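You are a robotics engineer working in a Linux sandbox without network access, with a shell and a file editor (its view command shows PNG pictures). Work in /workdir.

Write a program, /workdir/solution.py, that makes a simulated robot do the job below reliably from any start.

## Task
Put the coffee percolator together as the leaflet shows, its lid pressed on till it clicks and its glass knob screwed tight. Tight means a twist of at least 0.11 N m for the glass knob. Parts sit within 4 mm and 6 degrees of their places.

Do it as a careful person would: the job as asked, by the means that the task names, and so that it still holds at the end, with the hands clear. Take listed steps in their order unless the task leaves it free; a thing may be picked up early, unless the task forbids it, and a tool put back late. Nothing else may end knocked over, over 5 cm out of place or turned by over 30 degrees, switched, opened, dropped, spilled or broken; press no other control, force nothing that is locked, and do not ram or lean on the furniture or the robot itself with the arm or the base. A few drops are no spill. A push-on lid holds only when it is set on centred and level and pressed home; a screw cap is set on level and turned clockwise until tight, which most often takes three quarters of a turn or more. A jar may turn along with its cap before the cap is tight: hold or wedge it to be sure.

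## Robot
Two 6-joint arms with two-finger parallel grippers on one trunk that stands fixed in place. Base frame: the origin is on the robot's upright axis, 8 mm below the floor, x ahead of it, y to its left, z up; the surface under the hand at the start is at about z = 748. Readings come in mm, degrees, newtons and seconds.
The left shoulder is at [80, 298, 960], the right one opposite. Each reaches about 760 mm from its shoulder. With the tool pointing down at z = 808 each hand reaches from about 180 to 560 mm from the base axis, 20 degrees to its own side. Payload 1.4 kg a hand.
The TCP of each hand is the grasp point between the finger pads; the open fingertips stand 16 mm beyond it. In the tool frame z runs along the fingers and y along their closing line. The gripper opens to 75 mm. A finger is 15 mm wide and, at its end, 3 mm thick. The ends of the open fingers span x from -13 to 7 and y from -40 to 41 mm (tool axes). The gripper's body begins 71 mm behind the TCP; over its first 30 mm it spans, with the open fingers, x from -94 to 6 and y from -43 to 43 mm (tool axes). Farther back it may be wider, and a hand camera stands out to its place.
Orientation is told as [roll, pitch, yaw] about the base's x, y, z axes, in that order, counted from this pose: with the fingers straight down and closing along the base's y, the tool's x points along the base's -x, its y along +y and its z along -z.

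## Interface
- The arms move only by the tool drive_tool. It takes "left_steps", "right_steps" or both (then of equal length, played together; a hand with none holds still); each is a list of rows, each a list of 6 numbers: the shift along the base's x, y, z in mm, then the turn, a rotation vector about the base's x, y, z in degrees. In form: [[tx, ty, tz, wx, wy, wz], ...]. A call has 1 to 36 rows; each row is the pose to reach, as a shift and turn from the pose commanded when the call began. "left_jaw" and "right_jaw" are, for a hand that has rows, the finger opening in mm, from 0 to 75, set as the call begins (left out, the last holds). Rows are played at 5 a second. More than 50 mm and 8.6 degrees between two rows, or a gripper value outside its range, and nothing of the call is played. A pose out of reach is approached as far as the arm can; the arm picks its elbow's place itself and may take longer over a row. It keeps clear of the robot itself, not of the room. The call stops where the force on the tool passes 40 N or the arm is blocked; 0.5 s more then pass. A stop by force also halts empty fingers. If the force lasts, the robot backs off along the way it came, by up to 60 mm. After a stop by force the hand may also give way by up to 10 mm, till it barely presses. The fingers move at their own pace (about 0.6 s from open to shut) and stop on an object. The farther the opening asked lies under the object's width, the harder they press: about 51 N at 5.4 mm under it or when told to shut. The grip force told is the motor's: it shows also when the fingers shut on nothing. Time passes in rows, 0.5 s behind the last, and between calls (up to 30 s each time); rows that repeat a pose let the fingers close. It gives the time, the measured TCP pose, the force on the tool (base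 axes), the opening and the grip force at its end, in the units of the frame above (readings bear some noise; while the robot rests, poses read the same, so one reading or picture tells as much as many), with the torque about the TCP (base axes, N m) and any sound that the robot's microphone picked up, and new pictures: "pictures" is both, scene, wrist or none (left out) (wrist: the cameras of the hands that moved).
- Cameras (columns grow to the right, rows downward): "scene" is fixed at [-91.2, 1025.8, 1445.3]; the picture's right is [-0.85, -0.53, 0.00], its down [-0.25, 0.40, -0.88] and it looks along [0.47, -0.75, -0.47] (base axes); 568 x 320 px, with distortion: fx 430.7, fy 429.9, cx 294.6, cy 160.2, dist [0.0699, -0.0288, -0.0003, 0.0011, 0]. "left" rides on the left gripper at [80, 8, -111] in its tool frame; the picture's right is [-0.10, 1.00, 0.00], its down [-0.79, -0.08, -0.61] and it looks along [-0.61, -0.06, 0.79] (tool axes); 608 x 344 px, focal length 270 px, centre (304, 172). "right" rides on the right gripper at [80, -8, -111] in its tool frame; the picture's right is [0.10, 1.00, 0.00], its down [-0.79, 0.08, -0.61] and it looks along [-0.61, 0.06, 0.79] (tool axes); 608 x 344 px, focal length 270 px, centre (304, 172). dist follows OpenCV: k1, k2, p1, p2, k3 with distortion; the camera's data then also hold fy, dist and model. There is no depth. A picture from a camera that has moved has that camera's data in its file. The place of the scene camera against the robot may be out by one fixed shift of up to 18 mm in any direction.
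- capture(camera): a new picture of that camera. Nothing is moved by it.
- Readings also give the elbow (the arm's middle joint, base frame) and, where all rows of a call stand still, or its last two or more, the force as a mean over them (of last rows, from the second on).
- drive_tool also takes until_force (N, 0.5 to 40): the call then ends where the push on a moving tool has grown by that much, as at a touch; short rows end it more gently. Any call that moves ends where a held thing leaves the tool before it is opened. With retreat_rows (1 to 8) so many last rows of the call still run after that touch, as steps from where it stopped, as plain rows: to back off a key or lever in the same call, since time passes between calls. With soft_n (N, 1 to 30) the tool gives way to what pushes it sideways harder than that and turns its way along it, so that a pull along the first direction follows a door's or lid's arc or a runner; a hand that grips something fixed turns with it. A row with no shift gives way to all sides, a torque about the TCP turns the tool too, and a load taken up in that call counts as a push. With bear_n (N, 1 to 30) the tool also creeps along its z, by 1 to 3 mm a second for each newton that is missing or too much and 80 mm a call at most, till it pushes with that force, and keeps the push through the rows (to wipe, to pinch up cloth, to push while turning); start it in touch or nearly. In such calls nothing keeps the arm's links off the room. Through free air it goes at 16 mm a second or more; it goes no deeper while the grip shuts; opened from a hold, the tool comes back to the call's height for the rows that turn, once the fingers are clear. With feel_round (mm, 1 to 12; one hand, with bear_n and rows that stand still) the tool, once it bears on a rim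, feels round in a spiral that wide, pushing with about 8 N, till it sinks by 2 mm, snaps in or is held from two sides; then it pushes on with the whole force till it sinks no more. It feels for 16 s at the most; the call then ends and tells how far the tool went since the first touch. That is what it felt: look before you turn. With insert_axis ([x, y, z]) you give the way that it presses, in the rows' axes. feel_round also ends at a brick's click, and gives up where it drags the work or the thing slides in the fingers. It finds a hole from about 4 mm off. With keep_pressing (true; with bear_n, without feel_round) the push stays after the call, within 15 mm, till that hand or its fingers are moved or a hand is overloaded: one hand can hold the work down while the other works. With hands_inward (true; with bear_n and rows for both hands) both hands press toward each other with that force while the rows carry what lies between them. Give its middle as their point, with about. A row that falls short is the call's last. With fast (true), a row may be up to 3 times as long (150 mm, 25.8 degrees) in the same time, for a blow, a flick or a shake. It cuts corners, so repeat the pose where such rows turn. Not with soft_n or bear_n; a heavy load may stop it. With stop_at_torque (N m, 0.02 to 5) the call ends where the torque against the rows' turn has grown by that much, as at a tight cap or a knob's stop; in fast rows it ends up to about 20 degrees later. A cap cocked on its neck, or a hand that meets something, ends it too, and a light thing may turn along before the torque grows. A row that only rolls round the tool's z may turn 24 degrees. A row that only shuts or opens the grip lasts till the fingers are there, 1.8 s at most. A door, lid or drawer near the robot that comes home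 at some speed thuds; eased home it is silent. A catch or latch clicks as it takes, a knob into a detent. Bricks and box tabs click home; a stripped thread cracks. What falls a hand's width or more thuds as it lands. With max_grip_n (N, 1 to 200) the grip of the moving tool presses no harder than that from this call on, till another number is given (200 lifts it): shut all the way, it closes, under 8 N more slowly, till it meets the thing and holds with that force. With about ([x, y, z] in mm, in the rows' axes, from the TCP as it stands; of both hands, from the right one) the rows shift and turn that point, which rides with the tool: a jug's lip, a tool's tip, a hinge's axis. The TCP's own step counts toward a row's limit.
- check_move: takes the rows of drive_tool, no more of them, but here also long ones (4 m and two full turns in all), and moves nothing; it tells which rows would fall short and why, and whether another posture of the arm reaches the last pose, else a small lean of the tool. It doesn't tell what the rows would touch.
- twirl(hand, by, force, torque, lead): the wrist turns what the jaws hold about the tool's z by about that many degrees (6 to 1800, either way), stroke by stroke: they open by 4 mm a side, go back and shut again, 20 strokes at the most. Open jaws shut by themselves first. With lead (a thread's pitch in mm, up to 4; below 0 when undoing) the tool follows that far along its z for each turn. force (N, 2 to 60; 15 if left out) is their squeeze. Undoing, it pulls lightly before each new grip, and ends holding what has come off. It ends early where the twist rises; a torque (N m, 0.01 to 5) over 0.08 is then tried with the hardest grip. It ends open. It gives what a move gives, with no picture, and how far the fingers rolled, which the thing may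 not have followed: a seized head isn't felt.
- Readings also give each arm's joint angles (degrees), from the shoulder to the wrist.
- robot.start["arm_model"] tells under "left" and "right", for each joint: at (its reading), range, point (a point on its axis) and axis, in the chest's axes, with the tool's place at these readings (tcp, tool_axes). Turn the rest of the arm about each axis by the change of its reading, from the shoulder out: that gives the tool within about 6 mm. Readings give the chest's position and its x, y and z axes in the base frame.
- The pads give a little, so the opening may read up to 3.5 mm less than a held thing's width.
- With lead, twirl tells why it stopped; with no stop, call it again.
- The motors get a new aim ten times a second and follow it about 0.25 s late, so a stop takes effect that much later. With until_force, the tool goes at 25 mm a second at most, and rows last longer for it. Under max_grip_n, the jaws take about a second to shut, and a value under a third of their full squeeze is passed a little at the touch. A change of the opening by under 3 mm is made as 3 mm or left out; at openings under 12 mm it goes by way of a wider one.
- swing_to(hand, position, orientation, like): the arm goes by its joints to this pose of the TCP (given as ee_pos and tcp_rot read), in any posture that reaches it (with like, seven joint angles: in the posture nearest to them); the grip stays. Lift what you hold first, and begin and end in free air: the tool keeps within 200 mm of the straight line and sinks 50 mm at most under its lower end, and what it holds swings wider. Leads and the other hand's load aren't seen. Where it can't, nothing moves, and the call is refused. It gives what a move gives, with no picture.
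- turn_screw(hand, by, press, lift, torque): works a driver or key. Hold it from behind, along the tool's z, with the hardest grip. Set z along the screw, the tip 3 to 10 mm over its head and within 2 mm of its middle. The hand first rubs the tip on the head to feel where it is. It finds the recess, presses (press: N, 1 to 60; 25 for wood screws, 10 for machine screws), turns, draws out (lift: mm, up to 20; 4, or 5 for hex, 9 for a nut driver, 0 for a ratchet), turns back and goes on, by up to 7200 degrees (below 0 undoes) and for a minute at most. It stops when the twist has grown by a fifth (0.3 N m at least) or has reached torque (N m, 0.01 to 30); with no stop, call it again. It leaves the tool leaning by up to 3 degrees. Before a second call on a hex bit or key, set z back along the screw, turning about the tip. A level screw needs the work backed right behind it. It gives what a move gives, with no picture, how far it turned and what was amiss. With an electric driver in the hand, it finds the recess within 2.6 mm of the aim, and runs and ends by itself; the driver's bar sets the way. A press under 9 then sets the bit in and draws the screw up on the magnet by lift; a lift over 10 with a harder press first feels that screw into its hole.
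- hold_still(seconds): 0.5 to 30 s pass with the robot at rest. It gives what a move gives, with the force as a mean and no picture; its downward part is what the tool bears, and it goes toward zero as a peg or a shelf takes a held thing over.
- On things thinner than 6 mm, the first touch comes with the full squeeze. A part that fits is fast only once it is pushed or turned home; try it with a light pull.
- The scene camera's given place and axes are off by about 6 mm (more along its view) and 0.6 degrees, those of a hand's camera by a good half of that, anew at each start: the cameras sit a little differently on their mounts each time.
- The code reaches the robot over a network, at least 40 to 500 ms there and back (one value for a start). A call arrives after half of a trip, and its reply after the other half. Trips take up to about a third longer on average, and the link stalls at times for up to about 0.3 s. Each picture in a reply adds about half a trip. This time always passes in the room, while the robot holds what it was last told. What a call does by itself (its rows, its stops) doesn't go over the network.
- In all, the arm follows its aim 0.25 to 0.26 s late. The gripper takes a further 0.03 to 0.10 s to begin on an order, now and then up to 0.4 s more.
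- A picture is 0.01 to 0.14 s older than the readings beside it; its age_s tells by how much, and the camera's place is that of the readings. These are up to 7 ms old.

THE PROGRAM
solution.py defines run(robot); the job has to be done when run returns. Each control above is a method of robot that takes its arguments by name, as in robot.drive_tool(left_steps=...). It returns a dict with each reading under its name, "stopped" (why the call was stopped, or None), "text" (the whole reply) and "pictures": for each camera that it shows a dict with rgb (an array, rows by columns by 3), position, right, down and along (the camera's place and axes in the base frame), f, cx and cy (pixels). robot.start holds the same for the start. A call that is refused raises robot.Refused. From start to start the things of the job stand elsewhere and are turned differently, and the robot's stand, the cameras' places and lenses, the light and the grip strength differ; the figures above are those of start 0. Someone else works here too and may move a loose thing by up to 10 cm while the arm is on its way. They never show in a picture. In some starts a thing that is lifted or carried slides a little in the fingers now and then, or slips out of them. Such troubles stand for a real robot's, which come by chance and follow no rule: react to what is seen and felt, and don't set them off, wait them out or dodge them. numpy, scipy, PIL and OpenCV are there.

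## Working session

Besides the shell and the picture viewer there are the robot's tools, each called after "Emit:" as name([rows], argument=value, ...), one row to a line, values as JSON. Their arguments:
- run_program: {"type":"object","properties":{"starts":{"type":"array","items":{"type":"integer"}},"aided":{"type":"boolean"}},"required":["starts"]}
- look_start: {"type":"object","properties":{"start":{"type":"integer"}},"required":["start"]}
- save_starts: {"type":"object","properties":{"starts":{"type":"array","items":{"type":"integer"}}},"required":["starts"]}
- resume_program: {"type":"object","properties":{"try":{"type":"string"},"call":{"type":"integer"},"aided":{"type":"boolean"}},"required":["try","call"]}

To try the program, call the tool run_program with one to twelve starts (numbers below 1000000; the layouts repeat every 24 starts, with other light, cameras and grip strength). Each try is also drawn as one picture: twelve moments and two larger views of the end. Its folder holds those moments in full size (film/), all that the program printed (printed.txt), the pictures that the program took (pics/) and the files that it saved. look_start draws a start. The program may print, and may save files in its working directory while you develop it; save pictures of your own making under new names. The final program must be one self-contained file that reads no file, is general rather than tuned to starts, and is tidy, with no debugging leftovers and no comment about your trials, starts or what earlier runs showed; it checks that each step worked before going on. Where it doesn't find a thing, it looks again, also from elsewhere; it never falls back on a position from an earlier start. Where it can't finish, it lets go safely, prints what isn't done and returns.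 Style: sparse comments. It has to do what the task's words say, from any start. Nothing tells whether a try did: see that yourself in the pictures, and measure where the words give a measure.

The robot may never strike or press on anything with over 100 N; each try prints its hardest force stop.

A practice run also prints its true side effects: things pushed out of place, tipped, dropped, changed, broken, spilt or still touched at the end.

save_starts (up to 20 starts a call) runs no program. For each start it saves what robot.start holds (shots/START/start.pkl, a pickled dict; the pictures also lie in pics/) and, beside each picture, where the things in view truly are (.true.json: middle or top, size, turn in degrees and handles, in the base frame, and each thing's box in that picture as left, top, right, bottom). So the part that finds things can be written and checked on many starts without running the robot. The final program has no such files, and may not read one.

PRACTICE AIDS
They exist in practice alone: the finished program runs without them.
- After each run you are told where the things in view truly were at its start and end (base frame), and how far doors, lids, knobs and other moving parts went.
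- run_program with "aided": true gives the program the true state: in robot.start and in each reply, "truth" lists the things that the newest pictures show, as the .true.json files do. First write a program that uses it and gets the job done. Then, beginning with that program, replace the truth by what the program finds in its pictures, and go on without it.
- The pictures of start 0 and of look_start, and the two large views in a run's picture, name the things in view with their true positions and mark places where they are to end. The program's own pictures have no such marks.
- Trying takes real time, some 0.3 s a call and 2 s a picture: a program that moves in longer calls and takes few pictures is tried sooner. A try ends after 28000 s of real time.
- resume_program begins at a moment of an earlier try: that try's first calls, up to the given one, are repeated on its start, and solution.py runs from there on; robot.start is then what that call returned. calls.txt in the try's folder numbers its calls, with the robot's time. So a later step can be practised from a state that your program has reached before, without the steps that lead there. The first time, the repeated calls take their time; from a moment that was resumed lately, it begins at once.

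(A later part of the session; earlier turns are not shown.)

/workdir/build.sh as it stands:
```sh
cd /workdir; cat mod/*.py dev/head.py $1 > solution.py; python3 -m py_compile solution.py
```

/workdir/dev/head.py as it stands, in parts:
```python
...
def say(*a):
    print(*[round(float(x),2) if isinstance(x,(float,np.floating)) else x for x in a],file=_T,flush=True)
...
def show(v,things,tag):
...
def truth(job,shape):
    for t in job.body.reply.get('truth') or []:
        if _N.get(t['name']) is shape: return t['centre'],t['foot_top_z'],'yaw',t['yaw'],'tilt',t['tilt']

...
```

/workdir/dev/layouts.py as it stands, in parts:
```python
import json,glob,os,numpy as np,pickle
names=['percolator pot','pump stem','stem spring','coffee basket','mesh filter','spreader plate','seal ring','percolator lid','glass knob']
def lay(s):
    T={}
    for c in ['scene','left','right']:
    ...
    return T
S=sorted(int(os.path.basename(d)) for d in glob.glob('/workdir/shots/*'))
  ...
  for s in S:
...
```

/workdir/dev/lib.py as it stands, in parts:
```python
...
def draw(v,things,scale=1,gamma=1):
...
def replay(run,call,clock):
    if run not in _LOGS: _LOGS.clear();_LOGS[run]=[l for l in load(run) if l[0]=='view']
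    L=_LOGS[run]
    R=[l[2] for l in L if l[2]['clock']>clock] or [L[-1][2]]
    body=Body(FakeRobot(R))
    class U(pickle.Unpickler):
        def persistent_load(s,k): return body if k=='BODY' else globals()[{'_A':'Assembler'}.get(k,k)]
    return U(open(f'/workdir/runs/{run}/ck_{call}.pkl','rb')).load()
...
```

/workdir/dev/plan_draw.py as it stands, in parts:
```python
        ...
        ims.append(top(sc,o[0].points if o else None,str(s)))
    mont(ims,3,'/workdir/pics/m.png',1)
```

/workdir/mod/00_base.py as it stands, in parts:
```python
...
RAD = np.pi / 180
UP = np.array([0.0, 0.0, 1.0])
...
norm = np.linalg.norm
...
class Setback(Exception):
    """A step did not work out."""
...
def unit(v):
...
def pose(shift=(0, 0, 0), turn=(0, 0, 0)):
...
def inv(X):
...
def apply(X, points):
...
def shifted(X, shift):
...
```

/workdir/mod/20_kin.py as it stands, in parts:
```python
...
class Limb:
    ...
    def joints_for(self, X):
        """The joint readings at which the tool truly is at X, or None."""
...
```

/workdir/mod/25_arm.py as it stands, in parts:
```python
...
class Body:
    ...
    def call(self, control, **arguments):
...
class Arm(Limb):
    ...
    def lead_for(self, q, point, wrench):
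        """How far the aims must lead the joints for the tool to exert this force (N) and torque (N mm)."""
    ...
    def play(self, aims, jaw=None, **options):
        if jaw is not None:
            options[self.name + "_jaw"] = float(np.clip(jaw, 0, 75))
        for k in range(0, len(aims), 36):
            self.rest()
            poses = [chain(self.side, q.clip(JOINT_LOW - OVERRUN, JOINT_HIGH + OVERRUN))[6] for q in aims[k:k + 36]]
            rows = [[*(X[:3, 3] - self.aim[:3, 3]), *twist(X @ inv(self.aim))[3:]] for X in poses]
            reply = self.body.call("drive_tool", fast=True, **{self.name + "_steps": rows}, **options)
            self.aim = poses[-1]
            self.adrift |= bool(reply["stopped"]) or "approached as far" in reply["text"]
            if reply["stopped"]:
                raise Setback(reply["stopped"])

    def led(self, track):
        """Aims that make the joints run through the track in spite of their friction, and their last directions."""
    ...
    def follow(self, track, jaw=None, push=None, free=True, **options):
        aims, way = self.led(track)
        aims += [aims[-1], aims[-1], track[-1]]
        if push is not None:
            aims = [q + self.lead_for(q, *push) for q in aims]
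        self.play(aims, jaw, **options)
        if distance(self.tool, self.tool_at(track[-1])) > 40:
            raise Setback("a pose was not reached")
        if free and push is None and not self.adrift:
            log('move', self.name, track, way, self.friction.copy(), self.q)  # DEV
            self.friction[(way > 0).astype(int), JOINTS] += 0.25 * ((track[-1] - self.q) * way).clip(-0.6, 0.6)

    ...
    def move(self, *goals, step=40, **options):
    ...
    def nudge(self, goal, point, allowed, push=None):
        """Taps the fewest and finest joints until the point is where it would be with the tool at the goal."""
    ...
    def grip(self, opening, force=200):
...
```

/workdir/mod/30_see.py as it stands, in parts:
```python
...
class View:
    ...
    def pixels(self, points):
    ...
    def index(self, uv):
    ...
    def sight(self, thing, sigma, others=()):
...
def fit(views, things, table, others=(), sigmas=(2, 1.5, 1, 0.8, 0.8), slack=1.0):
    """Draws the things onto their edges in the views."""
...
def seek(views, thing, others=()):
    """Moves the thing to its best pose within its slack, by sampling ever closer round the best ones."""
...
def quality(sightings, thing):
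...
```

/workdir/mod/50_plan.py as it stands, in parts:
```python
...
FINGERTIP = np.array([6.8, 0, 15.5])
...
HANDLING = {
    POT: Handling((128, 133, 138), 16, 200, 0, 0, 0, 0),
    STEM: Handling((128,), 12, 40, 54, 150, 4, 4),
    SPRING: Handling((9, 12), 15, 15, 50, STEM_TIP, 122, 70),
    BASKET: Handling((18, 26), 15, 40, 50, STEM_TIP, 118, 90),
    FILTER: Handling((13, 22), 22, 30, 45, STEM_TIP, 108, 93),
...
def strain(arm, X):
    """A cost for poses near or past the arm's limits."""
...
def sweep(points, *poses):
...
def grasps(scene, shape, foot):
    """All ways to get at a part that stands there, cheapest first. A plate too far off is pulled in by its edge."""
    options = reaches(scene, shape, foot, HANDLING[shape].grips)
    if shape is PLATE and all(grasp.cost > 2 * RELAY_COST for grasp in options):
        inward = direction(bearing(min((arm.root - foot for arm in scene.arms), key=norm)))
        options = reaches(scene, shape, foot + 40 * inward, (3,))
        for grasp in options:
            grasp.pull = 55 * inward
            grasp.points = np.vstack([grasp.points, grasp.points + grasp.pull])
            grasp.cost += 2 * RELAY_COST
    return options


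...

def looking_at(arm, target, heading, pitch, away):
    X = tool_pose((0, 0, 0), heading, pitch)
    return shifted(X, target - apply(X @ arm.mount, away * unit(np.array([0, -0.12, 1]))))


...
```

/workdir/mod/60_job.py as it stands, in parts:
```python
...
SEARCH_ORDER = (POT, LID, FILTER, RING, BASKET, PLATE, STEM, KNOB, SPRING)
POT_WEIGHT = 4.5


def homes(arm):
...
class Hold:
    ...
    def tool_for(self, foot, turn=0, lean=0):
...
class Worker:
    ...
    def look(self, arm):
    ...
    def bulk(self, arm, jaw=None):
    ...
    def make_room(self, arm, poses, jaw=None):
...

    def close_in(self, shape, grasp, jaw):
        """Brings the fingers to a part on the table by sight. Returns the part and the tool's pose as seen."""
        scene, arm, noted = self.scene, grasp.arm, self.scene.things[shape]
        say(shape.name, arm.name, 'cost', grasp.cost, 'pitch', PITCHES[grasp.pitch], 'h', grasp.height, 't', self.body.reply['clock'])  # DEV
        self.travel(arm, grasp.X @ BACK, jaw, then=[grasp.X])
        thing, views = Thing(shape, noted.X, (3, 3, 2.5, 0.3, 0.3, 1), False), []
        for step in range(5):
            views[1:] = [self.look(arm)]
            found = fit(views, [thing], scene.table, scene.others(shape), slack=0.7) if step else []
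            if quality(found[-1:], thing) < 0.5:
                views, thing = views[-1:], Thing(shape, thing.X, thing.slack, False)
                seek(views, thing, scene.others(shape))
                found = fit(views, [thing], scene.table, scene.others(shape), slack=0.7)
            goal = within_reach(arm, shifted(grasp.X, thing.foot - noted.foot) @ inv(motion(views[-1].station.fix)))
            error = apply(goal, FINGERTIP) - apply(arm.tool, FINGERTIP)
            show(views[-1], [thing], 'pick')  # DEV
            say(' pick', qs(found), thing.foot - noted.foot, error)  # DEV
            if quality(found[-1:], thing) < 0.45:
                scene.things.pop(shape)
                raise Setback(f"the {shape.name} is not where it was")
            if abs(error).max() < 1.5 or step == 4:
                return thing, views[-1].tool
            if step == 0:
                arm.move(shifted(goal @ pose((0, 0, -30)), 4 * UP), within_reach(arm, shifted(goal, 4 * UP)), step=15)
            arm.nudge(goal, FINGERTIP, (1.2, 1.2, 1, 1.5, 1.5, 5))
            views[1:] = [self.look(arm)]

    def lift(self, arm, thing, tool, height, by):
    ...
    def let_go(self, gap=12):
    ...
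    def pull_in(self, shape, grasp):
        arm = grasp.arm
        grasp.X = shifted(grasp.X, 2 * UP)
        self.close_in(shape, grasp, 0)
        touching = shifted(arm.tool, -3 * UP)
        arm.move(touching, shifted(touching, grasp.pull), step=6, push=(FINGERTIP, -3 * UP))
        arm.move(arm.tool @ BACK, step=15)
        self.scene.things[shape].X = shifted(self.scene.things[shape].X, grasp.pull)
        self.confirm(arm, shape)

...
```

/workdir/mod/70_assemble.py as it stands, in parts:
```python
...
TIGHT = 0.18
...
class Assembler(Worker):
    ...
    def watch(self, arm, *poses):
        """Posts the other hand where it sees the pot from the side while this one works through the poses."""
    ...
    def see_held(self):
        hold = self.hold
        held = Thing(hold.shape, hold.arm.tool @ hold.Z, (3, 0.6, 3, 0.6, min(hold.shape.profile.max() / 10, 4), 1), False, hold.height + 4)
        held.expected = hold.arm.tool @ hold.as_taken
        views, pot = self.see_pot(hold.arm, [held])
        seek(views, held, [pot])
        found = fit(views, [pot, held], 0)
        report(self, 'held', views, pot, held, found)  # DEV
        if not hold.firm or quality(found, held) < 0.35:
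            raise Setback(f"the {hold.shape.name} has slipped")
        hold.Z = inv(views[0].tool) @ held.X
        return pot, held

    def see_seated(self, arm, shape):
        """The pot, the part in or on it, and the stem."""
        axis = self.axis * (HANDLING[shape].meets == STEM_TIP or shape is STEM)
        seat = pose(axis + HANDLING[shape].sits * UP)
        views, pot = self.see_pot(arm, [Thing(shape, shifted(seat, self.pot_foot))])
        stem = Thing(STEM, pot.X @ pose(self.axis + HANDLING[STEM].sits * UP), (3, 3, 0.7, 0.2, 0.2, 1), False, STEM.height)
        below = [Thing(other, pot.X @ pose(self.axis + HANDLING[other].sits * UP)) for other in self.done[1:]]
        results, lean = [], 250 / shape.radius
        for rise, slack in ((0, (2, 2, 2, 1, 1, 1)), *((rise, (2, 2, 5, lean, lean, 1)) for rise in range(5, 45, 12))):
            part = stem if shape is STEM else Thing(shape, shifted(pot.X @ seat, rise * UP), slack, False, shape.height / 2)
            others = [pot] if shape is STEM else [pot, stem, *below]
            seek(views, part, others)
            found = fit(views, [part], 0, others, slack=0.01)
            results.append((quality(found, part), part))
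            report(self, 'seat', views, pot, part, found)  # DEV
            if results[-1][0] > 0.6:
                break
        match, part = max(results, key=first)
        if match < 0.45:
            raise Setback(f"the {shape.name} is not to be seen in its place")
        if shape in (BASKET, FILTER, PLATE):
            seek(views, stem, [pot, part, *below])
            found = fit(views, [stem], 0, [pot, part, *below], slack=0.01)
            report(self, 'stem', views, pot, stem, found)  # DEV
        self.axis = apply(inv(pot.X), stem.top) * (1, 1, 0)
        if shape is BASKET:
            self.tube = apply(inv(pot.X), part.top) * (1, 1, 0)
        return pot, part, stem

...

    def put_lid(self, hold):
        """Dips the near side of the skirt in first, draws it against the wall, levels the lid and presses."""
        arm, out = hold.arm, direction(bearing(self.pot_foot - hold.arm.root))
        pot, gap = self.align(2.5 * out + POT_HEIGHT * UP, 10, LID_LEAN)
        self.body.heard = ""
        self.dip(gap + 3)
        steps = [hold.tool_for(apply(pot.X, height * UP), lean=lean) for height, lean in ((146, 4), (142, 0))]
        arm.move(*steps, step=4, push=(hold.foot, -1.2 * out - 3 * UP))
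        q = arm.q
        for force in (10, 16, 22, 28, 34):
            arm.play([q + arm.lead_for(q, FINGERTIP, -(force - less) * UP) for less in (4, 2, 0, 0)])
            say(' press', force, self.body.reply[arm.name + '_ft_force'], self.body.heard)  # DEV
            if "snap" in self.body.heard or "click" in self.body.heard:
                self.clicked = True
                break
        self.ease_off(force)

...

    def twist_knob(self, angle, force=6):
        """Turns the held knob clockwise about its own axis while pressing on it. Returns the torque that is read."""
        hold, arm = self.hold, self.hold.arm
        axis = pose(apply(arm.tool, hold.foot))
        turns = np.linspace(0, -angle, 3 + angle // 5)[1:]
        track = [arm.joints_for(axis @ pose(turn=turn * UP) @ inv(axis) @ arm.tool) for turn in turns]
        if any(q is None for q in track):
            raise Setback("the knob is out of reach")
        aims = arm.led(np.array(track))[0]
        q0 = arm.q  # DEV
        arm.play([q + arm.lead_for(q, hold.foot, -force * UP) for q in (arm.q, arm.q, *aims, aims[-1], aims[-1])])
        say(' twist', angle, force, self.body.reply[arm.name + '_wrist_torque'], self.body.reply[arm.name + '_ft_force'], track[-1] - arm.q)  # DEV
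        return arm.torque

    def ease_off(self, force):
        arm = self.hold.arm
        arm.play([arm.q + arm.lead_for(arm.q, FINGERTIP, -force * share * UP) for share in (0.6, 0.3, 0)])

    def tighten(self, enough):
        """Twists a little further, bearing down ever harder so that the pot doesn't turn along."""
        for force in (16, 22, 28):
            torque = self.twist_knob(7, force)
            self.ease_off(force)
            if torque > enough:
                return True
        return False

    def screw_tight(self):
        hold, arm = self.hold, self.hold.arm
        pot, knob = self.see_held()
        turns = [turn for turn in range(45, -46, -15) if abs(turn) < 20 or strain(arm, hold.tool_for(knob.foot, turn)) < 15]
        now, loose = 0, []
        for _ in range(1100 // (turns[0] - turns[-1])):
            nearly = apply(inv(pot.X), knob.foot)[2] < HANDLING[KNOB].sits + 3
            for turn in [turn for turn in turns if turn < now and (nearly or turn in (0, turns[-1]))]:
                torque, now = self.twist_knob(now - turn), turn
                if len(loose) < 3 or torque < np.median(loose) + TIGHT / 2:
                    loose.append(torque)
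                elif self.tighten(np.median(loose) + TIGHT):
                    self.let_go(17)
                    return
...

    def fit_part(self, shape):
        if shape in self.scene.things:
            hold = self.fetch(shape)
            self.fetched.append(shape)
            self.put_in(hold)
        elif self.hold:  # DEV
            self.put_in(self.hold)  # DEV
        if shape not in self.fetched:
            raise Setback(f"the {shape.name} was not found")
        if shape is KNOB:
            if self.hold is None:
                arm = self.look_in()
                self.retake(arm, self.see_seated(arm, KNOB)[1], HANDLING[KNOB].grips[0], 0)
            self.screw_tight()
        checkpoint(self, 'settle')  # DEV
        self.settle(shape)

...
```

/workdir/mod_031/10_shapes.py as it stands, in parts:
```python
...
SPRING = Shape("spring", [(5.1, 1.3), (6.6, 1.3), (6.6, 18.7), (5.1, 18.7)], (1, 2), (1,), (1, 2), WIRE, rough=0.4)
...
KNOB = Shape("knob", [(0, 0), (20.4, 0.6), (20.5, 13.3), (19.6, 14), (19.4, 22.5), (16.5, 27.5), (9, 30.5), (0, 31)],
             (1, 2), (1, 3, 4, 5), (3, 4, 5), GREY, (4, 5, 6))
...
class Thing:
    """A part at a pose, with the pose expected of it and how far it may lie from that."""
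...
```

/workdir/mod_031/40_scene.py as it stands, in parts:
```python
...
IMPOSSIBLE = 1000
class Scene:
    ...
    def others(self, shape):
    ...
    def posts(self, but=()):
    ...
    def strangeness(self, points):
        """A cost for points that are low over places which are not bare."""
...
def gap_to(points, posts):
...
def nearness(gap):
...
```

```bash
cd /workdir && cat > dev/a.py <<'EOF'
s=open('/workdir/mod/70_assemble.py').read()
a=s.index('    def twist_knob(');b=s.index('    def fit_part')
s=s[:a]+'''    def twist_knob(self, angle, force=6):
        """Turns the held knob clockwise about its own axis while pressing on it. Returns the torque that is read."""
        hold, arm = self.hold, self.hold.arm
        axis = pose(apply(arm.tool, hold.foot))
        poses = [axis @ pose(turn=-turn * UP) @ inv(axis) @ arm.tool for turn in np.linspace(0, angle, 3 + angle // 5)]
        aims = arm.led(np.array([arm.q, *(q for X in poses[1:] if (q := arm.joints_for(X)) is not None)]))[0]
        aims = [arm.q, *aims, aims[-1], aims[-1]]
        arm.play([q + arm.lead_for(q, hold.foot, -min(force, 14 + 14 * row) * UP) for row, q in enumerate(aims)])
        say(' twist', angle, force, self.body.reply[arm.name + '_wrist_torque'], self.body.reply[arm.name + '_ft_force'])  # DEV
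        return arm.torque

    def tighten(self, enough):
        """Twists a little further, bearing down ever harder so that the pot doesn't turn along."""
        for force in (16, 22, 28):
            torque = self.twist_knob(6, force)
            self.ease_off(force)
            if torque > enough:
                return True
        return False

    def screw_tight(self):
        hold, arm = self.hold, self.hold.arm
        hold.taken_at, foot = arm.tool, apply(arm.tool, hold.foot)
        turns = [turn for turn in range(45, -46, -15) if abs(turn) < 20 or strain(arm, hold.tool_for(foot, turn)) < 10]
        self.watch(arm, *(hold.tool_for(foot, turn) for turn in turns))
        pot, knob = self.see_held()
        now, torques, stiff = 0, [], False
        for _ in range(1100 // (turns[0] - turns[-1])):
            height = apply(inv(pot.X), knob.foot)[2]
            for turn in [turn for turn in turns if turn < now and (height < HANDLING[KNOB].sits + 2.5 or turn in (0, turns[-1]))]:
                if not stiff:
                    torques.append(self.twist_knob(now - turn))
                elif self.tighten(np.median(torques) + TIGHT):
                    self.let_go(17)
                    return
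                now, stiff = turn, not stiff and torques[-1] > np.median(torques) + TIGHT / 2
            self.let_go(17)
            foot, now = apply(arm.tool, hold.foot), turns[0]
            arm.move(*(hold.tool_for(foot, turn) for turn in turns[-2::-1]), step=100)
            pot, knob, _ = self.see_seated(arm, KNOB, height)
            arm.nudge(hold.tool_for(knob.foot + 1.5 * UP, now), hold.foot, (1, 1, 1.5, 2, 2, 8))
            arm.grip(0, HANDLING[KNOB].force)
            self.hold = hold
        raise Setback("the knob does not get tight")

'''+s[b:]
open('/workdir/mod/70_assemble.py','w').write(s)
from dev.ed import sub
sub('70','''    def put_lid(self, hold):''','''    def ease_off(self, force):
        arm = self.hold.arm
        arm.play([arm.q + arm.lead_for(arm.q, FINGERTIP, -force * share * UP) for share in (0.6, 0.3, 0)])

    def put_lid(self, hold):''')
sub('70','''        q = arm.q
        for force in (10,''','''        q, hold.taken_at = arm.q, arm.tool
        for force in (10,''')
sub('70','def see_seated(self, arm, shape):','def see_seated(self, arm, shape, height=0):')
sub('70','seat = pose(axis + HANDLING[shape].sits * UP)','seat = pose(axis + max(height, HANDLING[shape].sits) * UP)')
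sub('70','''            results.append((quality(found, part), part))
''','''            results.append((quality(found, part) * (apply(inv(pot.X), part.foot)[2] > HANDLING[shape].sits - 4.5), part))
''')
sub('25','''            reply = self.body.call("drive_tool", fast=True, **{self.name + "_steps": rows}, **options)
            self.aim = poses[-1]
            self.adrift |= bool(reply["stopped"]) or "approached as far" in reply["text"]
''','''            unsure, self.adrift = self.adrift, True
            reply = self.body.call("drive_tool", fast=True, **{self.name + "_steps": rows}, **options)
            self.aim, self.adrift = poses[-1], unsure or bool(reply["stopped"]) or "approached as far" in reply["text"]
''')
sub('25','''            raise Setback("a pose was not reached")''','''            self.adrift = True
            raise Setback("a pose was not reached")''')
EOF
python3 -m dev.a; ./L 035_start69 | awk '/ck [0-9]* spring/{p=1} /ck [0-9]* basket/{p=0} p' | sed -e 's/ held spri//' | cut -c1-135 | head -60
```

```text
== ck 81 spring 126.3
rearrange? spring 1175.06 14.79
spring left cost 14.79 pitch 54.75 h 9 t 126.3
#12 pick [(.65,53)] [2.83 1.94 3.24] [42.79 -17.94 -27.91]
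#13 pick [(.66,71)] [5.43 3.17 5.22] [3.33 1.03 1.38]
#14 pick [(.68,68 .67,71)] [5.93 3. 5.24] [0.83 0.32 -0.78]
 grip 14.0 14.5
 stand 32.0 [500. -180. 754.57] 15.95 3
#15 confirm [(.63,52)] [3.56 -3.71 1.41] ([492.0,-186.0,753.0],[743.0,763.0],yaw,105.0,tilt,0)
spring right cost 0.0 pitch 24.0 h 9 t 166.5
#16 pick [(.59,48)] [-6.14 2.94 -3.24] [16.14 9.53 -53.51]
#17 pick [(.6,48 .59,70)] [-6.23 2.53 -3.2 ] [0.01 -0.4 -0.16]
 grip 13.6 13.7
== ck 115 over pot 193.3
#18#19 [1.2 4.1 190.9] t1.7 [(.88,207 .56,34 .66,380 .14,13)] T[-4.9 -1.7 195. ] t1 T[-0.9 1.3 4. ] t1
#20#21 [-0.5 2.1 166.4] t1.1 [(.85,261 .61,36 .66,373 .44,13)] T[-6.9 -3.7 172. ] t1 T[-0.9 1.3 4. ] t1
#22#23 [-0.4 1.8 167.1] t1.5 [(.85,261 .55,36 .66,377 .33,13)] T[-6.9 -4.7 174. ] t1 T[-0.9 1.3 4. ] t1
 !stopped 128 stopped in row 1 (right hand): the held thing left the tool; the commanded pose is now the measured one
 ! 128 heard: thud
SETBACK stopped in row 1 (right hand): the held thing left the tool; the commanded pose is now the measured one
table 741.33 handle 315 ([427.0,16.0,818.0],[743.0,893.0],yaw,-47.0,tilt,0)
== ck 162 spring 254.7
spring right cost 0.0 pitch 24.0 h 9 t 254.7
#24 pick [(.02,50)] [0.12 0.17 -0. ] [22.63 6.21 -50.12]
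SETBACK the spring is not where it was
table 741.66 handle 315 ([427.0,16.0,818.0],[743.0,893.0],yaw,-47.0,tilt,0)
== ck 189 spring 301.2
== ck 189 settle 301.2
#25#26 seat stem [0.2 1.4 3.8] t0.2 [(.69,137 .66,30)] T[0.1 1.3 4. ] t0 
```

```bash
cd /workdir && for r in 3 4 16 20 59 61 69 22; do echo -n "$r: "; ./L 035_start$r | grep -oE "(held|seat) [a-z]+" | sort | uniq -c | awk '{printf "%s%s=%s ", substr($2,1,1),$3,$1}'; echo; done; ./L 035_start16 | awk '/ck [0-9]* plate/{p=1} p' | head -12
```

```text
3: hbask=4 hfilt=6 hknob=3 hlid=3 hplat=3 hseal=2 hspri=5 hstem=1 hthing=2 sbask=1 sfilt=1 sknob=9 slid=1 splat=1 sseal=5 sstem=3 
4: hbask=3 hfilt=6 hknob=10 hlid=3 hplat=4 hseal=3 hspri=4 hstem=1 sbask=1 sfilt=1 sknob=1 slid=5 splat=1 sseal=1 sstem=2 
16: hbask=3 hfilt=6 hspri=4 hstem=1 sbask=1 sfilt=1 sstem=4 
20: hbask=6 hfilt=5 hknob=4 hlid=3 hplat=4 hseal=5 hspri=4 hstem=1 sbask=1 sfilt=1 sknob=10 slid=1 splat=3 sseal=1 sstem=4 
59: hbask=4 hfilt=8 hknob=6 hlid=4 hplat=3 hseal=5 hspri=40 hstem=1 sbask=1 sfilt=1 sknob=11 slid=1 splat=1 sseal=1 sstem=2 
61: hbask=5 hfilt=8 hknob=4 hlid=4 hplat=7 hseal=2 hspri=5 hstem=1 sbask=2 sfilt=1 sknob=18 slid=1 splat=1 sseal=1 sstem=2 
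69: hbask=146 hspri=3 hstem=1 hthing=2 sbask=67 sstem=2 
22: hbask=4 hfilt=7 hknob=4 hlid=3 hplat=3 hseal=3 hspri=4 hstem=1 sbask=1 sfilt=1 sknob=9 slid=1 splat=1 sseal=1 sstem=3 
== ck 226 plate 433.3
rearrange? lid 201.87 0.32
plate right cost 122.86 pitch 52.5 h 3 t 433.3
#56 pick [(.81,247)] [1.21 1.03 4.4 ] [43.16 22.25 -25.88]
#57 pick [(.81,245 .72,265)] [1.7 0.53 4.31] [1.36 -0.75 0.07]
#58 confirm [(.18,258)] [-8.76 -1.5 -3.68] ([784.0,-154.0,757.0],[750.0,764.0],yaw,110.0,tilt,0)
SETBACK the plate did not end up where it was put
table 748.32 handle 180 ([482.0,-19.0,825.0],[750.0,900.0],yaw,180.0,tilt,0)
== ck 267 plate 514.2
rearrange? lid 202.47 0.43
plate right cost 122.81 pitch 52.5 h 3 t 514.2
#59 pick [(.83,247)] [1.17 -0.86 3.81] [43.35 18.93 -26.21]
```

```bash
cd /workdir && ./L 035_start59 | awk '/ck [0-9]* spring/{p=1} /ck [0-9]* basket/{p=0} p' | sed -e 's/ held spri//' | cut -c1-135 | grep -B5 -A9 "over pot" | head -30;  python3 -m dev.spring SPRING 4 '035*'
```

```text
#20 confirm [(.86,52)] [-0.77 -0.37 0.54] ([530.0,169.0,755.0],[745.0,765.0],yaw,3.0,tilt,0)
spring left cost 8.99 pitch 49.5 h 9 t 262.7
#21 pick [(.72,50)] [1.28 0.54 1.29] [40.22 -17.68 -35.92]
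#22 pick [(.7,50 .73,68)] [1.28 0.27 1.2 ] [-0.38 -0.88 -0.39]
 grip 13.2 16.2
== ck 173 over pot 287.1
#23#24 [-3.8 -5.9 189.8] t1.9 [(.84,254 .75,34 .7,380 .71,17)] T[-5.4 -5.1 191. ] t1 T[-2.4 0.9 4. ] t0
#25#26 [0. 2.4 176.6] t0.6 [(.78,383 .82,34 .7,379 .7,15)] T[-1.4 2.9 178. ] t0 T[-2.4 0.9 4. ] t0
#27#28 [-1.2 1.1 164.6] t0.9 [(.77,392 .74,37 .7,370 .57,15)] T[-1.4 0.9 167. ] t1 T[-2.4 0.9 4. ] t0
#29#30 [-1.8 -0.3 164.9] t0.9 [(.77,396 .6,37 .7,369 .55,15)] T[-2.4 -0.1 167. ] t1 T[-2.4 0.9 4. ] t0
#31#32 [-2. -0.8 164.5] t1.2 [(.77,393 .7,36 .71,369 .57,16)] T[-2.4 -1.1 167. ] t1 T[-2.4 0.9 4. ] t0
#33#34 [3.1 0.1 165.9] t0.8 [(.76,396 .67,37 .7,375 .6,17)] T[0.6 1.9 169. ] t1 T[-2.4 0.9 4. ] t0
#35#36 [-1.4 0.8 160. ] t1.0 [(.77,385 .79,34 .69,369 .58,16)] T[-5.4 2.9 161. ] t0 T[-2.4 0.9 4. ] t0
#37#38 [-0. -0.6 171.8] t0.3 [(.76,394 .7,36 .7,379 .25,20)] T[-5.4 2.9 174. ] t1 T[-2.4 0.9 4. ] t0
#39#40 [-1.6 0.9 168.3] t0.8 [(.77,396 .86,35 .71,379 .42,19)] T[-5.4 3.9 170. ] t0 T[-2.4 0.9 4. ] t0
035_start16 p31 out [ 0.8  0.5 -0.1] side 1.0 z -0.2 [(0.75, 35), (0.88, 14)]
035_start20 p27 out [-0.7 -0.2 -0.4] side 0.4 z -0.8 [(0.79, 40), (0.83, 14)]
035_start22 p24 out [-1.1 -0.4 -0.9] side -0.1 z 0.4 [(0.88, 35), (0.93, 13)]
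035_start3 p49 out [-0.8 -1.  -0.9 -0.3] side -0.1 z 0.2 [(0.75, 34), (0.68, 21)]
035_start4 p32 out [1.3 0.8 0.4] side 0.3 z 0.0 [(0.8, 33), (0.81, 14)]
035_start59 p49 out [ 1.3  0.1  0.6 -2.6] side 0.5 z -2.0 [(0.69, 39), (0.54, 15)]
035_start61 p23 out [-0.  -0.8 -0.5 -0.4] side 0.3 z 0.3 [(0.77, 33), (0.88, 13)]
035_start69 p23 out [8.8 9.5] side -0.4 z -6.6 [(0.61, 37), (0.35, 13)]
mean [ 0.49  0.27 -0.8   0.18] sd [2.62 0.46 1.88 0.85]
```

```bash
cd /workdir && cat > dev/a.py <<'EOF'
from dev.lib import *
ims=[]
for run,N,ks in (('035_start59',9,(2,6,8)),('035_start3',3,(2,)),('035_start69',3,(1,)),('035_start22',3,(2,))):
    for call,tag,clock in cks(run):
        if tag!='over pot': continue
        job=replay(run,call,clock)
        if job.hold.shape is not SPRING: continue
        for k in range(N):
            job.body.reply=job.body.robot.replies[0]
            pot,held=job.see_held()
            if k in ks:
                v=LAST[2][1];uv=v.pixels(held.foot).astype(int);r=25
                a=draw(v,[held],9)[(uv[1]-r)*9:(uv[1]+r)*9,(uv[0]-r)*9:(uv[0]+r)*9]
                ims.append(a[::-1,::-1])
        break
cv2.imwrite('pics/m.png',np.vstack([np.hstack(ims[:3]),np.hstack(ims[3:])])[...,::-1])
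EOF
python3 -m dev.a
```

```text
Traceback (most recent call last):
  File "/workdir/dev/a.py", line 10, in <module>
    pot,held=job.see_held()
             ~~~~~~~~~~~~^^
  File "/workdir/mod/70_assemble.py", line 47, in see_held
    views, pot = self.see_pot(hold.arm, [held])
                 ~~~~~~~~~~~~^^^^^^^^^^^^^^^^^^
  File "/workdir/mod/70_assemble.py", line 29, in see_pot
    views, pots = [self.look(arm), self.look(self.other(arm))], []
                   ~~~~~~~~~^^^^^
  File "/workdir/mod/60_job.py", line 56, in look
    view = View(self.body.call("capture", camera=arm.name), arm, self.other(arm))
                ~~~~~~~~~~~~~~^^^^^^^^^^^^^^^^^^^^^^^^^^^^
  File "/workdir/mod/25_arm.py", line 21, in call
    reply = getattr(self.robot, control)(**arguments)
  File "/workdir/dev/lib.py", line 69, in capture
    r=s.replies.pop(0);assert camera in r['pictures'];return r
                              ^^^^^^^^^^^^^^^^^^^^^^^
AssertionError
```

View /workdir/pics/m.png

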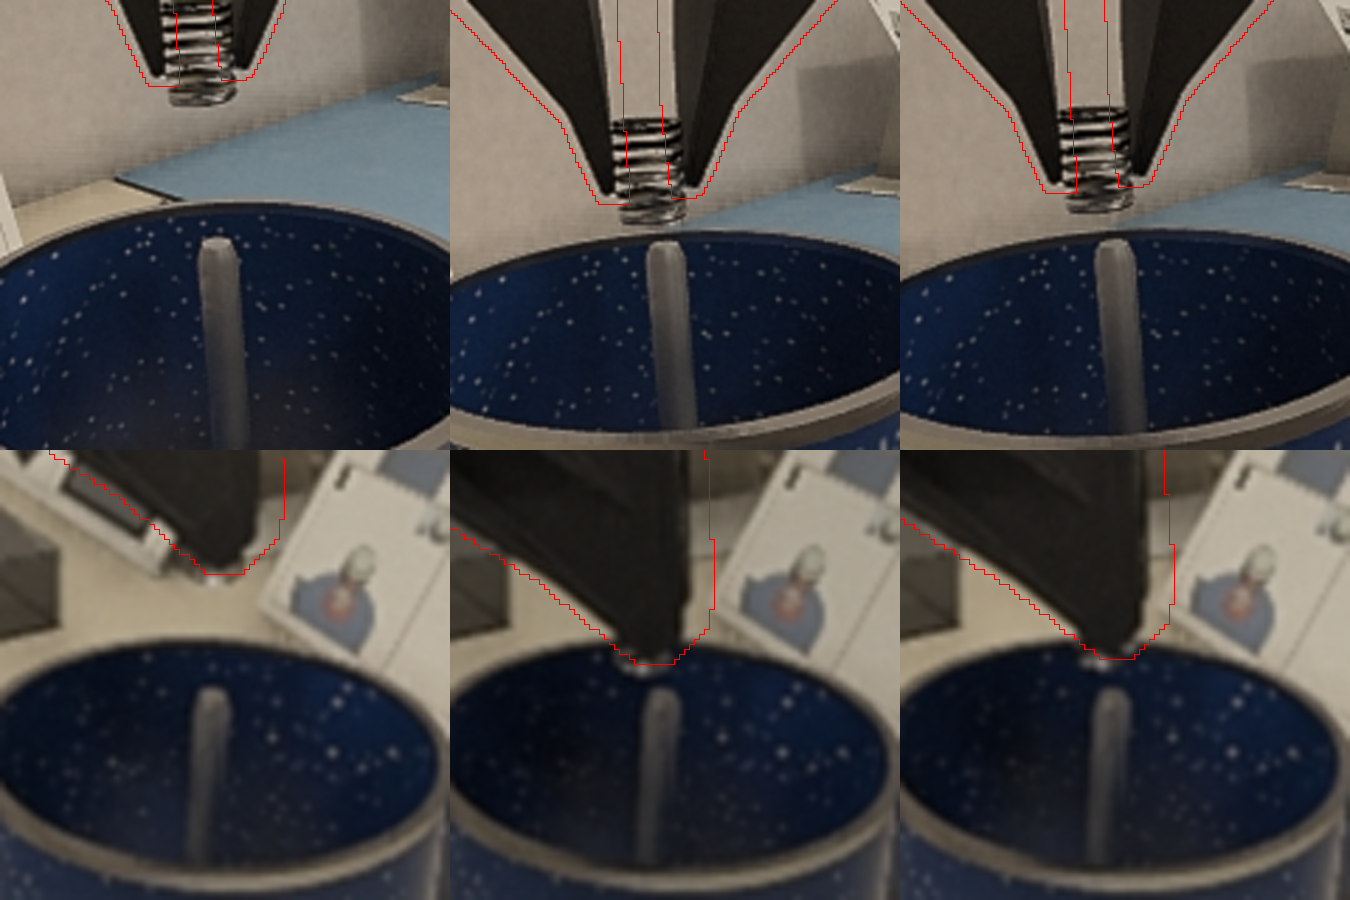

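```bash
cd /workdir && sed -i "s/l\[2\]\['clock'\]>clock\]/l[2]['clock']>=clock]/" dev/lib.py && sed -i "s/('035_start69',3,(1,))/('035_start69',2,(1,))/; s/\*9/*7/g; s/\],9)/],7)/" dev/a.py && rm pics/m.png && python3 -m dev.a
```

```text
(no output)
```

View /workdir/pics/m.png

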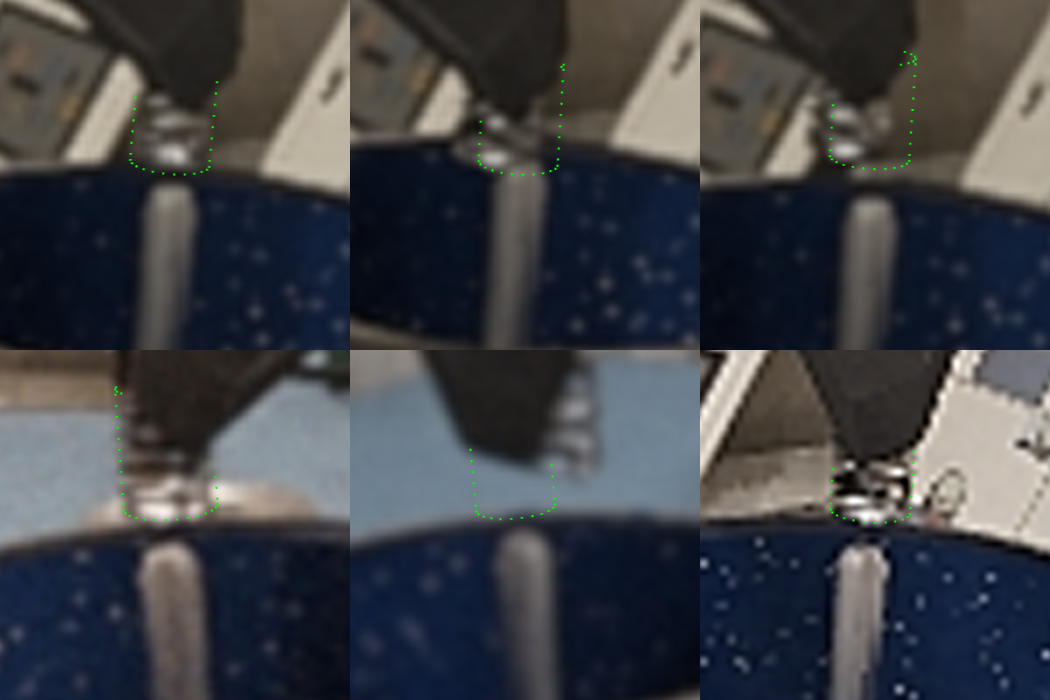

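```bash
cd /workdir && cat > dev/a.py <<'EOF'
from dev.ed import sub
sub('50','''def looking_at(''','''def side_step(scene, arm, X, points):
    """A clear pose beside X, for a second line of sight."""
    options, base = [], pose(arm.root)
    for aside, rise in product((-90, -55, 55, 90), (10, 45)):
        Y = base @ pose(rise * UP, aside / norm((X[:3, 3] - arm.root)[:2]) / RAD * UP) @ inv(base) @ X
        swept = sweep(points, X, shifted(X, rise * UP), Y)
        cost = strain(arm, Y) + nearness(gap_to(swept, scene.posts())) + scene.strangeness(swept) + rise / 20 - abs(aside) / 15
        options.append((cost, [shifted(X, rise * UP), Y]))
    return min(options, key=first)


def looking_at(''')
sub('60','''    def close_in(self, shape, grasp, jaw):''','''    def glance_aside(self, arm):
        start = arm.tool
        cost, (above, aside) = side_step(self.scene, arm, start, self.bulk(arm))
        say(' aside', cost, aside[:3, 3] - start[:3, 3])  # DEV
        if cost > IMPOSSIBLE / 2:
            return []
        self.make_room(arm, [aside])
        arm.move(above, aside, step=25)
        view = self.look(arm)
        arm.move(above, start, step=25)
        return [view]

    def close_in(self, shape, grasp, jaw):''')
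sub('60','''        thing, views = Thing(shape, noted.X, (3, 3, 2.5, 0.3, 0.3, 1), False), []
        for step in range(5):
            views[1:] = [self.look(arm)]
            found = fit(views, [thing], scene.table, scene.others(shape), slack=0.7) if step else []
            if quality(found[-1:], thing) < 0.5:
                views, thing = views[-1:], Thing(shape, thing.X, thing.slack, False)
                seek(views, thing, scene.others(shape))
''','''        thing = Thing(shape, shifted(noted.X, SAG), (4, 4, 2.5, 0.3, 0.3, 1), False)
        earlier = self.glance_aside(arm) if shape is SPRING else []
        for step in range(5):
            views = [*earlier, self.look(arm)]
            found = fit(views, [thing], scene.table, scene.others(shape), slack=0.7) if step else []
            if quality(found[-1:], thing) < 0.45:
                earlier = views = views[-1:] if step else views
                thing = Thing(shape, thing.X, thing.slack, False)
                seek(views, thing, scene.others(shape))
''')
sub('60','''            arm.nudge(goal, FINGERTIP, (1.2, 1.2, 1, 1.5, 1.5, 5))
            views[1:] = [self.look(arm)]
''','''            arm.nudge(goal, FINGERTIP, (1.2, 1.2, 1, 1.5, 1.5, 5))
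''')
sub('60','POT_WEIGHT = 4.5\n','POT_WEIGHT = 4.5\nSAG = 1.5 * UP\n')
sub('70','''        held = Thing(hold.shape, hold.arm.tool @ hold.Z, (3, 0.6, 3, 0.6, min(hold.shape.profile.max() / 10, 4), 1), False, hold.height + 4)
''','''        slack = (0.8, 0.6, 3, 0.6, 1.5, 1) if hold.shape is SPRING else (3, 0.6, 3, 0.6, 4, 1)
        held = Thing(hold.shape, hold.arm.tool @ hold.Z, slack, False, hold.height + 4)
''')
sub('60','''        touching = shifted(arm.tool, -3 * UP)
        arm.move(touching, shifted(touching, grasp.pull), step=6, push=(FINGERTIP, -3 * UP))
''','''        arm.play([arm.q + arm.lead_for(arm.q, FINGERTIP, -force * UP) for force in (2, 4, 6, 6)])
        show(self.look(arm), [], 'touch'); say(self.body.reply[arm.name + '_ft_force'], apply(arm.tool, FINGERTIP), truth(self, shape))  # DEV
        arm.move(shifted(arm.tool, grasp.pull), step=6, push=(FINGERTIP, 2 * unit(grasp.pull) - 5 * UP))
        show(self.look(arm), [], 'pulled'); say(self.body.reply[arm.name + '_ft_force'], apply(arm.tool, FINGERTIP), truth(self, shape))  # DEV
''')
sub('50','foot + 40 * inward, (3,))','foot + 37 * inward, (3,))')
EOF
python3 -m dev.a; sh build.sh; echo /workdir/runs/035_start16/ck_226.pkl > resume.txt; python3 dev/layouts.py | awk '{$2="";$3="";$4="";$5="";print}' | sed "s/'//g" | python3 -c "
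import sys,re
from collections import defaultdict
D=defaultdict(list);n=0
for l in sys.stdin:
    n+=1
    for k,v in re.findall(r'([a-z]+):? (\d+)',l): D[k].append(int(v))
print(n)
for k,v in D.items(): print(k,sorted(v)[::-1][:14])"
```

```text
64
pot [689, 665, 664, 664, 664, 660, 643, 643, 632, 632, 632, 627, 617, 617]
basket [672, 672, 649, 649, 642, 642, 642, 642]
stem [744, 744, 717, 717, 717, 699, 699, 699, 695, 695, 686, 674, 674, 674]
plate [815, 739, 689, 689, 689, 679, 679, 679, 672, 672, 664, 662, 662, 662]
ring [669, 669, 669, 663]
spring [717, 717, 714, 714, 714, 696, 686, 683, 679]
lid [715]
```

Emit:
resume_program(try="035_start16", call=226, aided=true)

```text
start 16: the program ran to its end; ended at 780 s after 167 calls; force stops 0; side effects: none; picture: runs/037_start16/film.png
truly, at the start (base frame, mm): percolator pot middle [674.0, 57.0, 825.0], turned 176.0 degrees; pump stem middle [667.0, 280.0, 828.0], turned -109.0 degrees; stem spring middle [439.0, 132.0, 760.0], turned 143.0 degrees; coffee basket middle [552.0, 206.0, 770.0], turned -180.0 degrees; mesh filter middle [423.0, 226.0, 766.0], turned -37.0 degrees; spreader plate middle [784.0, -154.0, 757.0], turned 110.0 degrees; seal ring middle [467.0, -105.0, 754.0], turned -29.0 degrees; percolator lid middle [594.0, -112.0, 769.0], turned -84.0 degrees; glass knob middle [488.0, 71.0, 765.0], turned -18.0 degrees; rubber grommet middle [552.0, -448.0, 756.0], turned -84.0 degrees; rubber grommet middle [557.0, -500.0, 756.0], turned -84.0 degrees; burner thumb nut middle [563.0, -557.0, 756.0], turned -84.0 degrees; cover thumb nut middle [433.0, 463.0, 756.0], turned -84.0 degrees; large burner cap middle [635.0, -428.0, 754.0], turned -84.0 degrees
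truly, at the end (base frame, mm): percolator pot middle [482.0, -19.0, 825.0], turned 180.0 degrees; pump stem middle [493.0, -18.0, 832.0], turned -139.0 degrees; coffee basket middle [493.0, -18.0, 859.0], turned 155.0 degrees; mesh filter middle [493.0, -19.0, 859.0], turned -61.0 degrees; spreader plate middle [784.0, -154.0, 757.0], turned 110.0 degrees; seal ring middle [467.0, -105.0, 754.0], turned -29.0 degrees; percolator lid middle [594.0, -112.0, 769.0], turned -84.0 degrees; glass knob middle [488.0, 71.0, 765.0], turned -18.0 degrees; cover thumb nut middle [433.0, 463.0, 756.0], turned -84.0 degrees; cover thumb nut middle [425.0, 538.0, 756.0], turned -84.0 degrees; rubber grommet middle [552.0, -448.0, 756.0], turned -84.0 degrees; rubber grommet middle [557.0, -500.0, 756.0], turned -84.0 degrees; panel cover middle [613.0, 426.0, 781.0], turned 6.0 degrees; burner thumb nut middle [563.0, -557.0, 756.0], turned -84.0 degrees; large burner cap middle [635.0, -428.0, 754.0], turned -84.0 degrees
Setback: the plate did not end up where it was put
Setback: the plate did not end up where it was put
Setback: the plate did not end up where it was put
Setback: the plate did not end up where it was put
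Setback: the plate did not end up where it was put
Not fitted: plate, lid, seal ring, knob
```

```bash
cd /workdir && ./L 037_start16 | head -24 | cut -c1-150
```

```text
== ck 227 plate 436.2
rearrange? lid 206.79 0.32
plate right cost 127.69 pitch 54.0 h 3 t 436.2
#1 pick [(.82,247)] [1.24 1.08 4.14] [43.9 21.85 -26.99]
#2 pick [(.81,247 .78,259)] [1.54 0.6 4.09] [-0.07 0.06 0.1 ]
#3[1.3,-0.2,3.7] [746.27 -161.8 751.9 ] ([784.0,-154.0,757.0],[750.0,764.0],yaw,110.0,tilt,0)
#4[1.8,1.1,3.3] [689.96 -171.69 748.47] ([784.0,-154.0,757.0],[750.0,764.0],yaw,110.0,tilt,0)
#5 confirm [(.2,260)] [-11.31 5.53 -3.46] ([784.0,-154.0,757.0],[750.0,764.0],yaw,110.0,tilt,0)
SETBACK the plate did not end up where it was put
table 748.25 handle 180 ([482.0,-19.0,825.0],[750.0,900.0],yaw,180.0,tilt,0)
== ck 267 plate 513.1
rearrange? lid 206.02 0.34
plate right cost 126.64 pitch 54.0 h 3 t 513.1
#6 pick [(.81,252)] [1.38 -0.59 3.77] [41.17 20.24 -26.57]
#7 pick [(.81,252 .77,260)] [1.47 -0.76 3.62] [0.49 0.57 0.26]
#8[7.5,1.1,5.6] [747.05 -162.08 751.23] ([784.0,-154.0,757.0],[750.0,764.0],yaw,110.0,tilt,0)
#9[0.3,1.5,3.2] [690.82 -173.27 747.66] ([784.0,-154.0,757.0],[750.0,764.0],yaw,110.0,tilt,0)
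#10 confirm [(.24,238)] [7.84 9.99 1.64] ([784.0,-154.0,757.0],[750.0,764.0],yaw,110.0,tilt,0)
SETBACK the plate did not end up where it was put
table 748.17 handle 180 ([482.0,-19.0,825.0],[750.0,900.0],yaw,180.0,tilt,0)
== ck 303 plate 589.3
rearrange? lid 205.32 0.34
plate right cost 125.99 pitch 54.0 h 3 t 589.3
#11 pick [(.82,249)] [1.92 -0.41 3.7 ] [44.06 20.08 -24.72]
```

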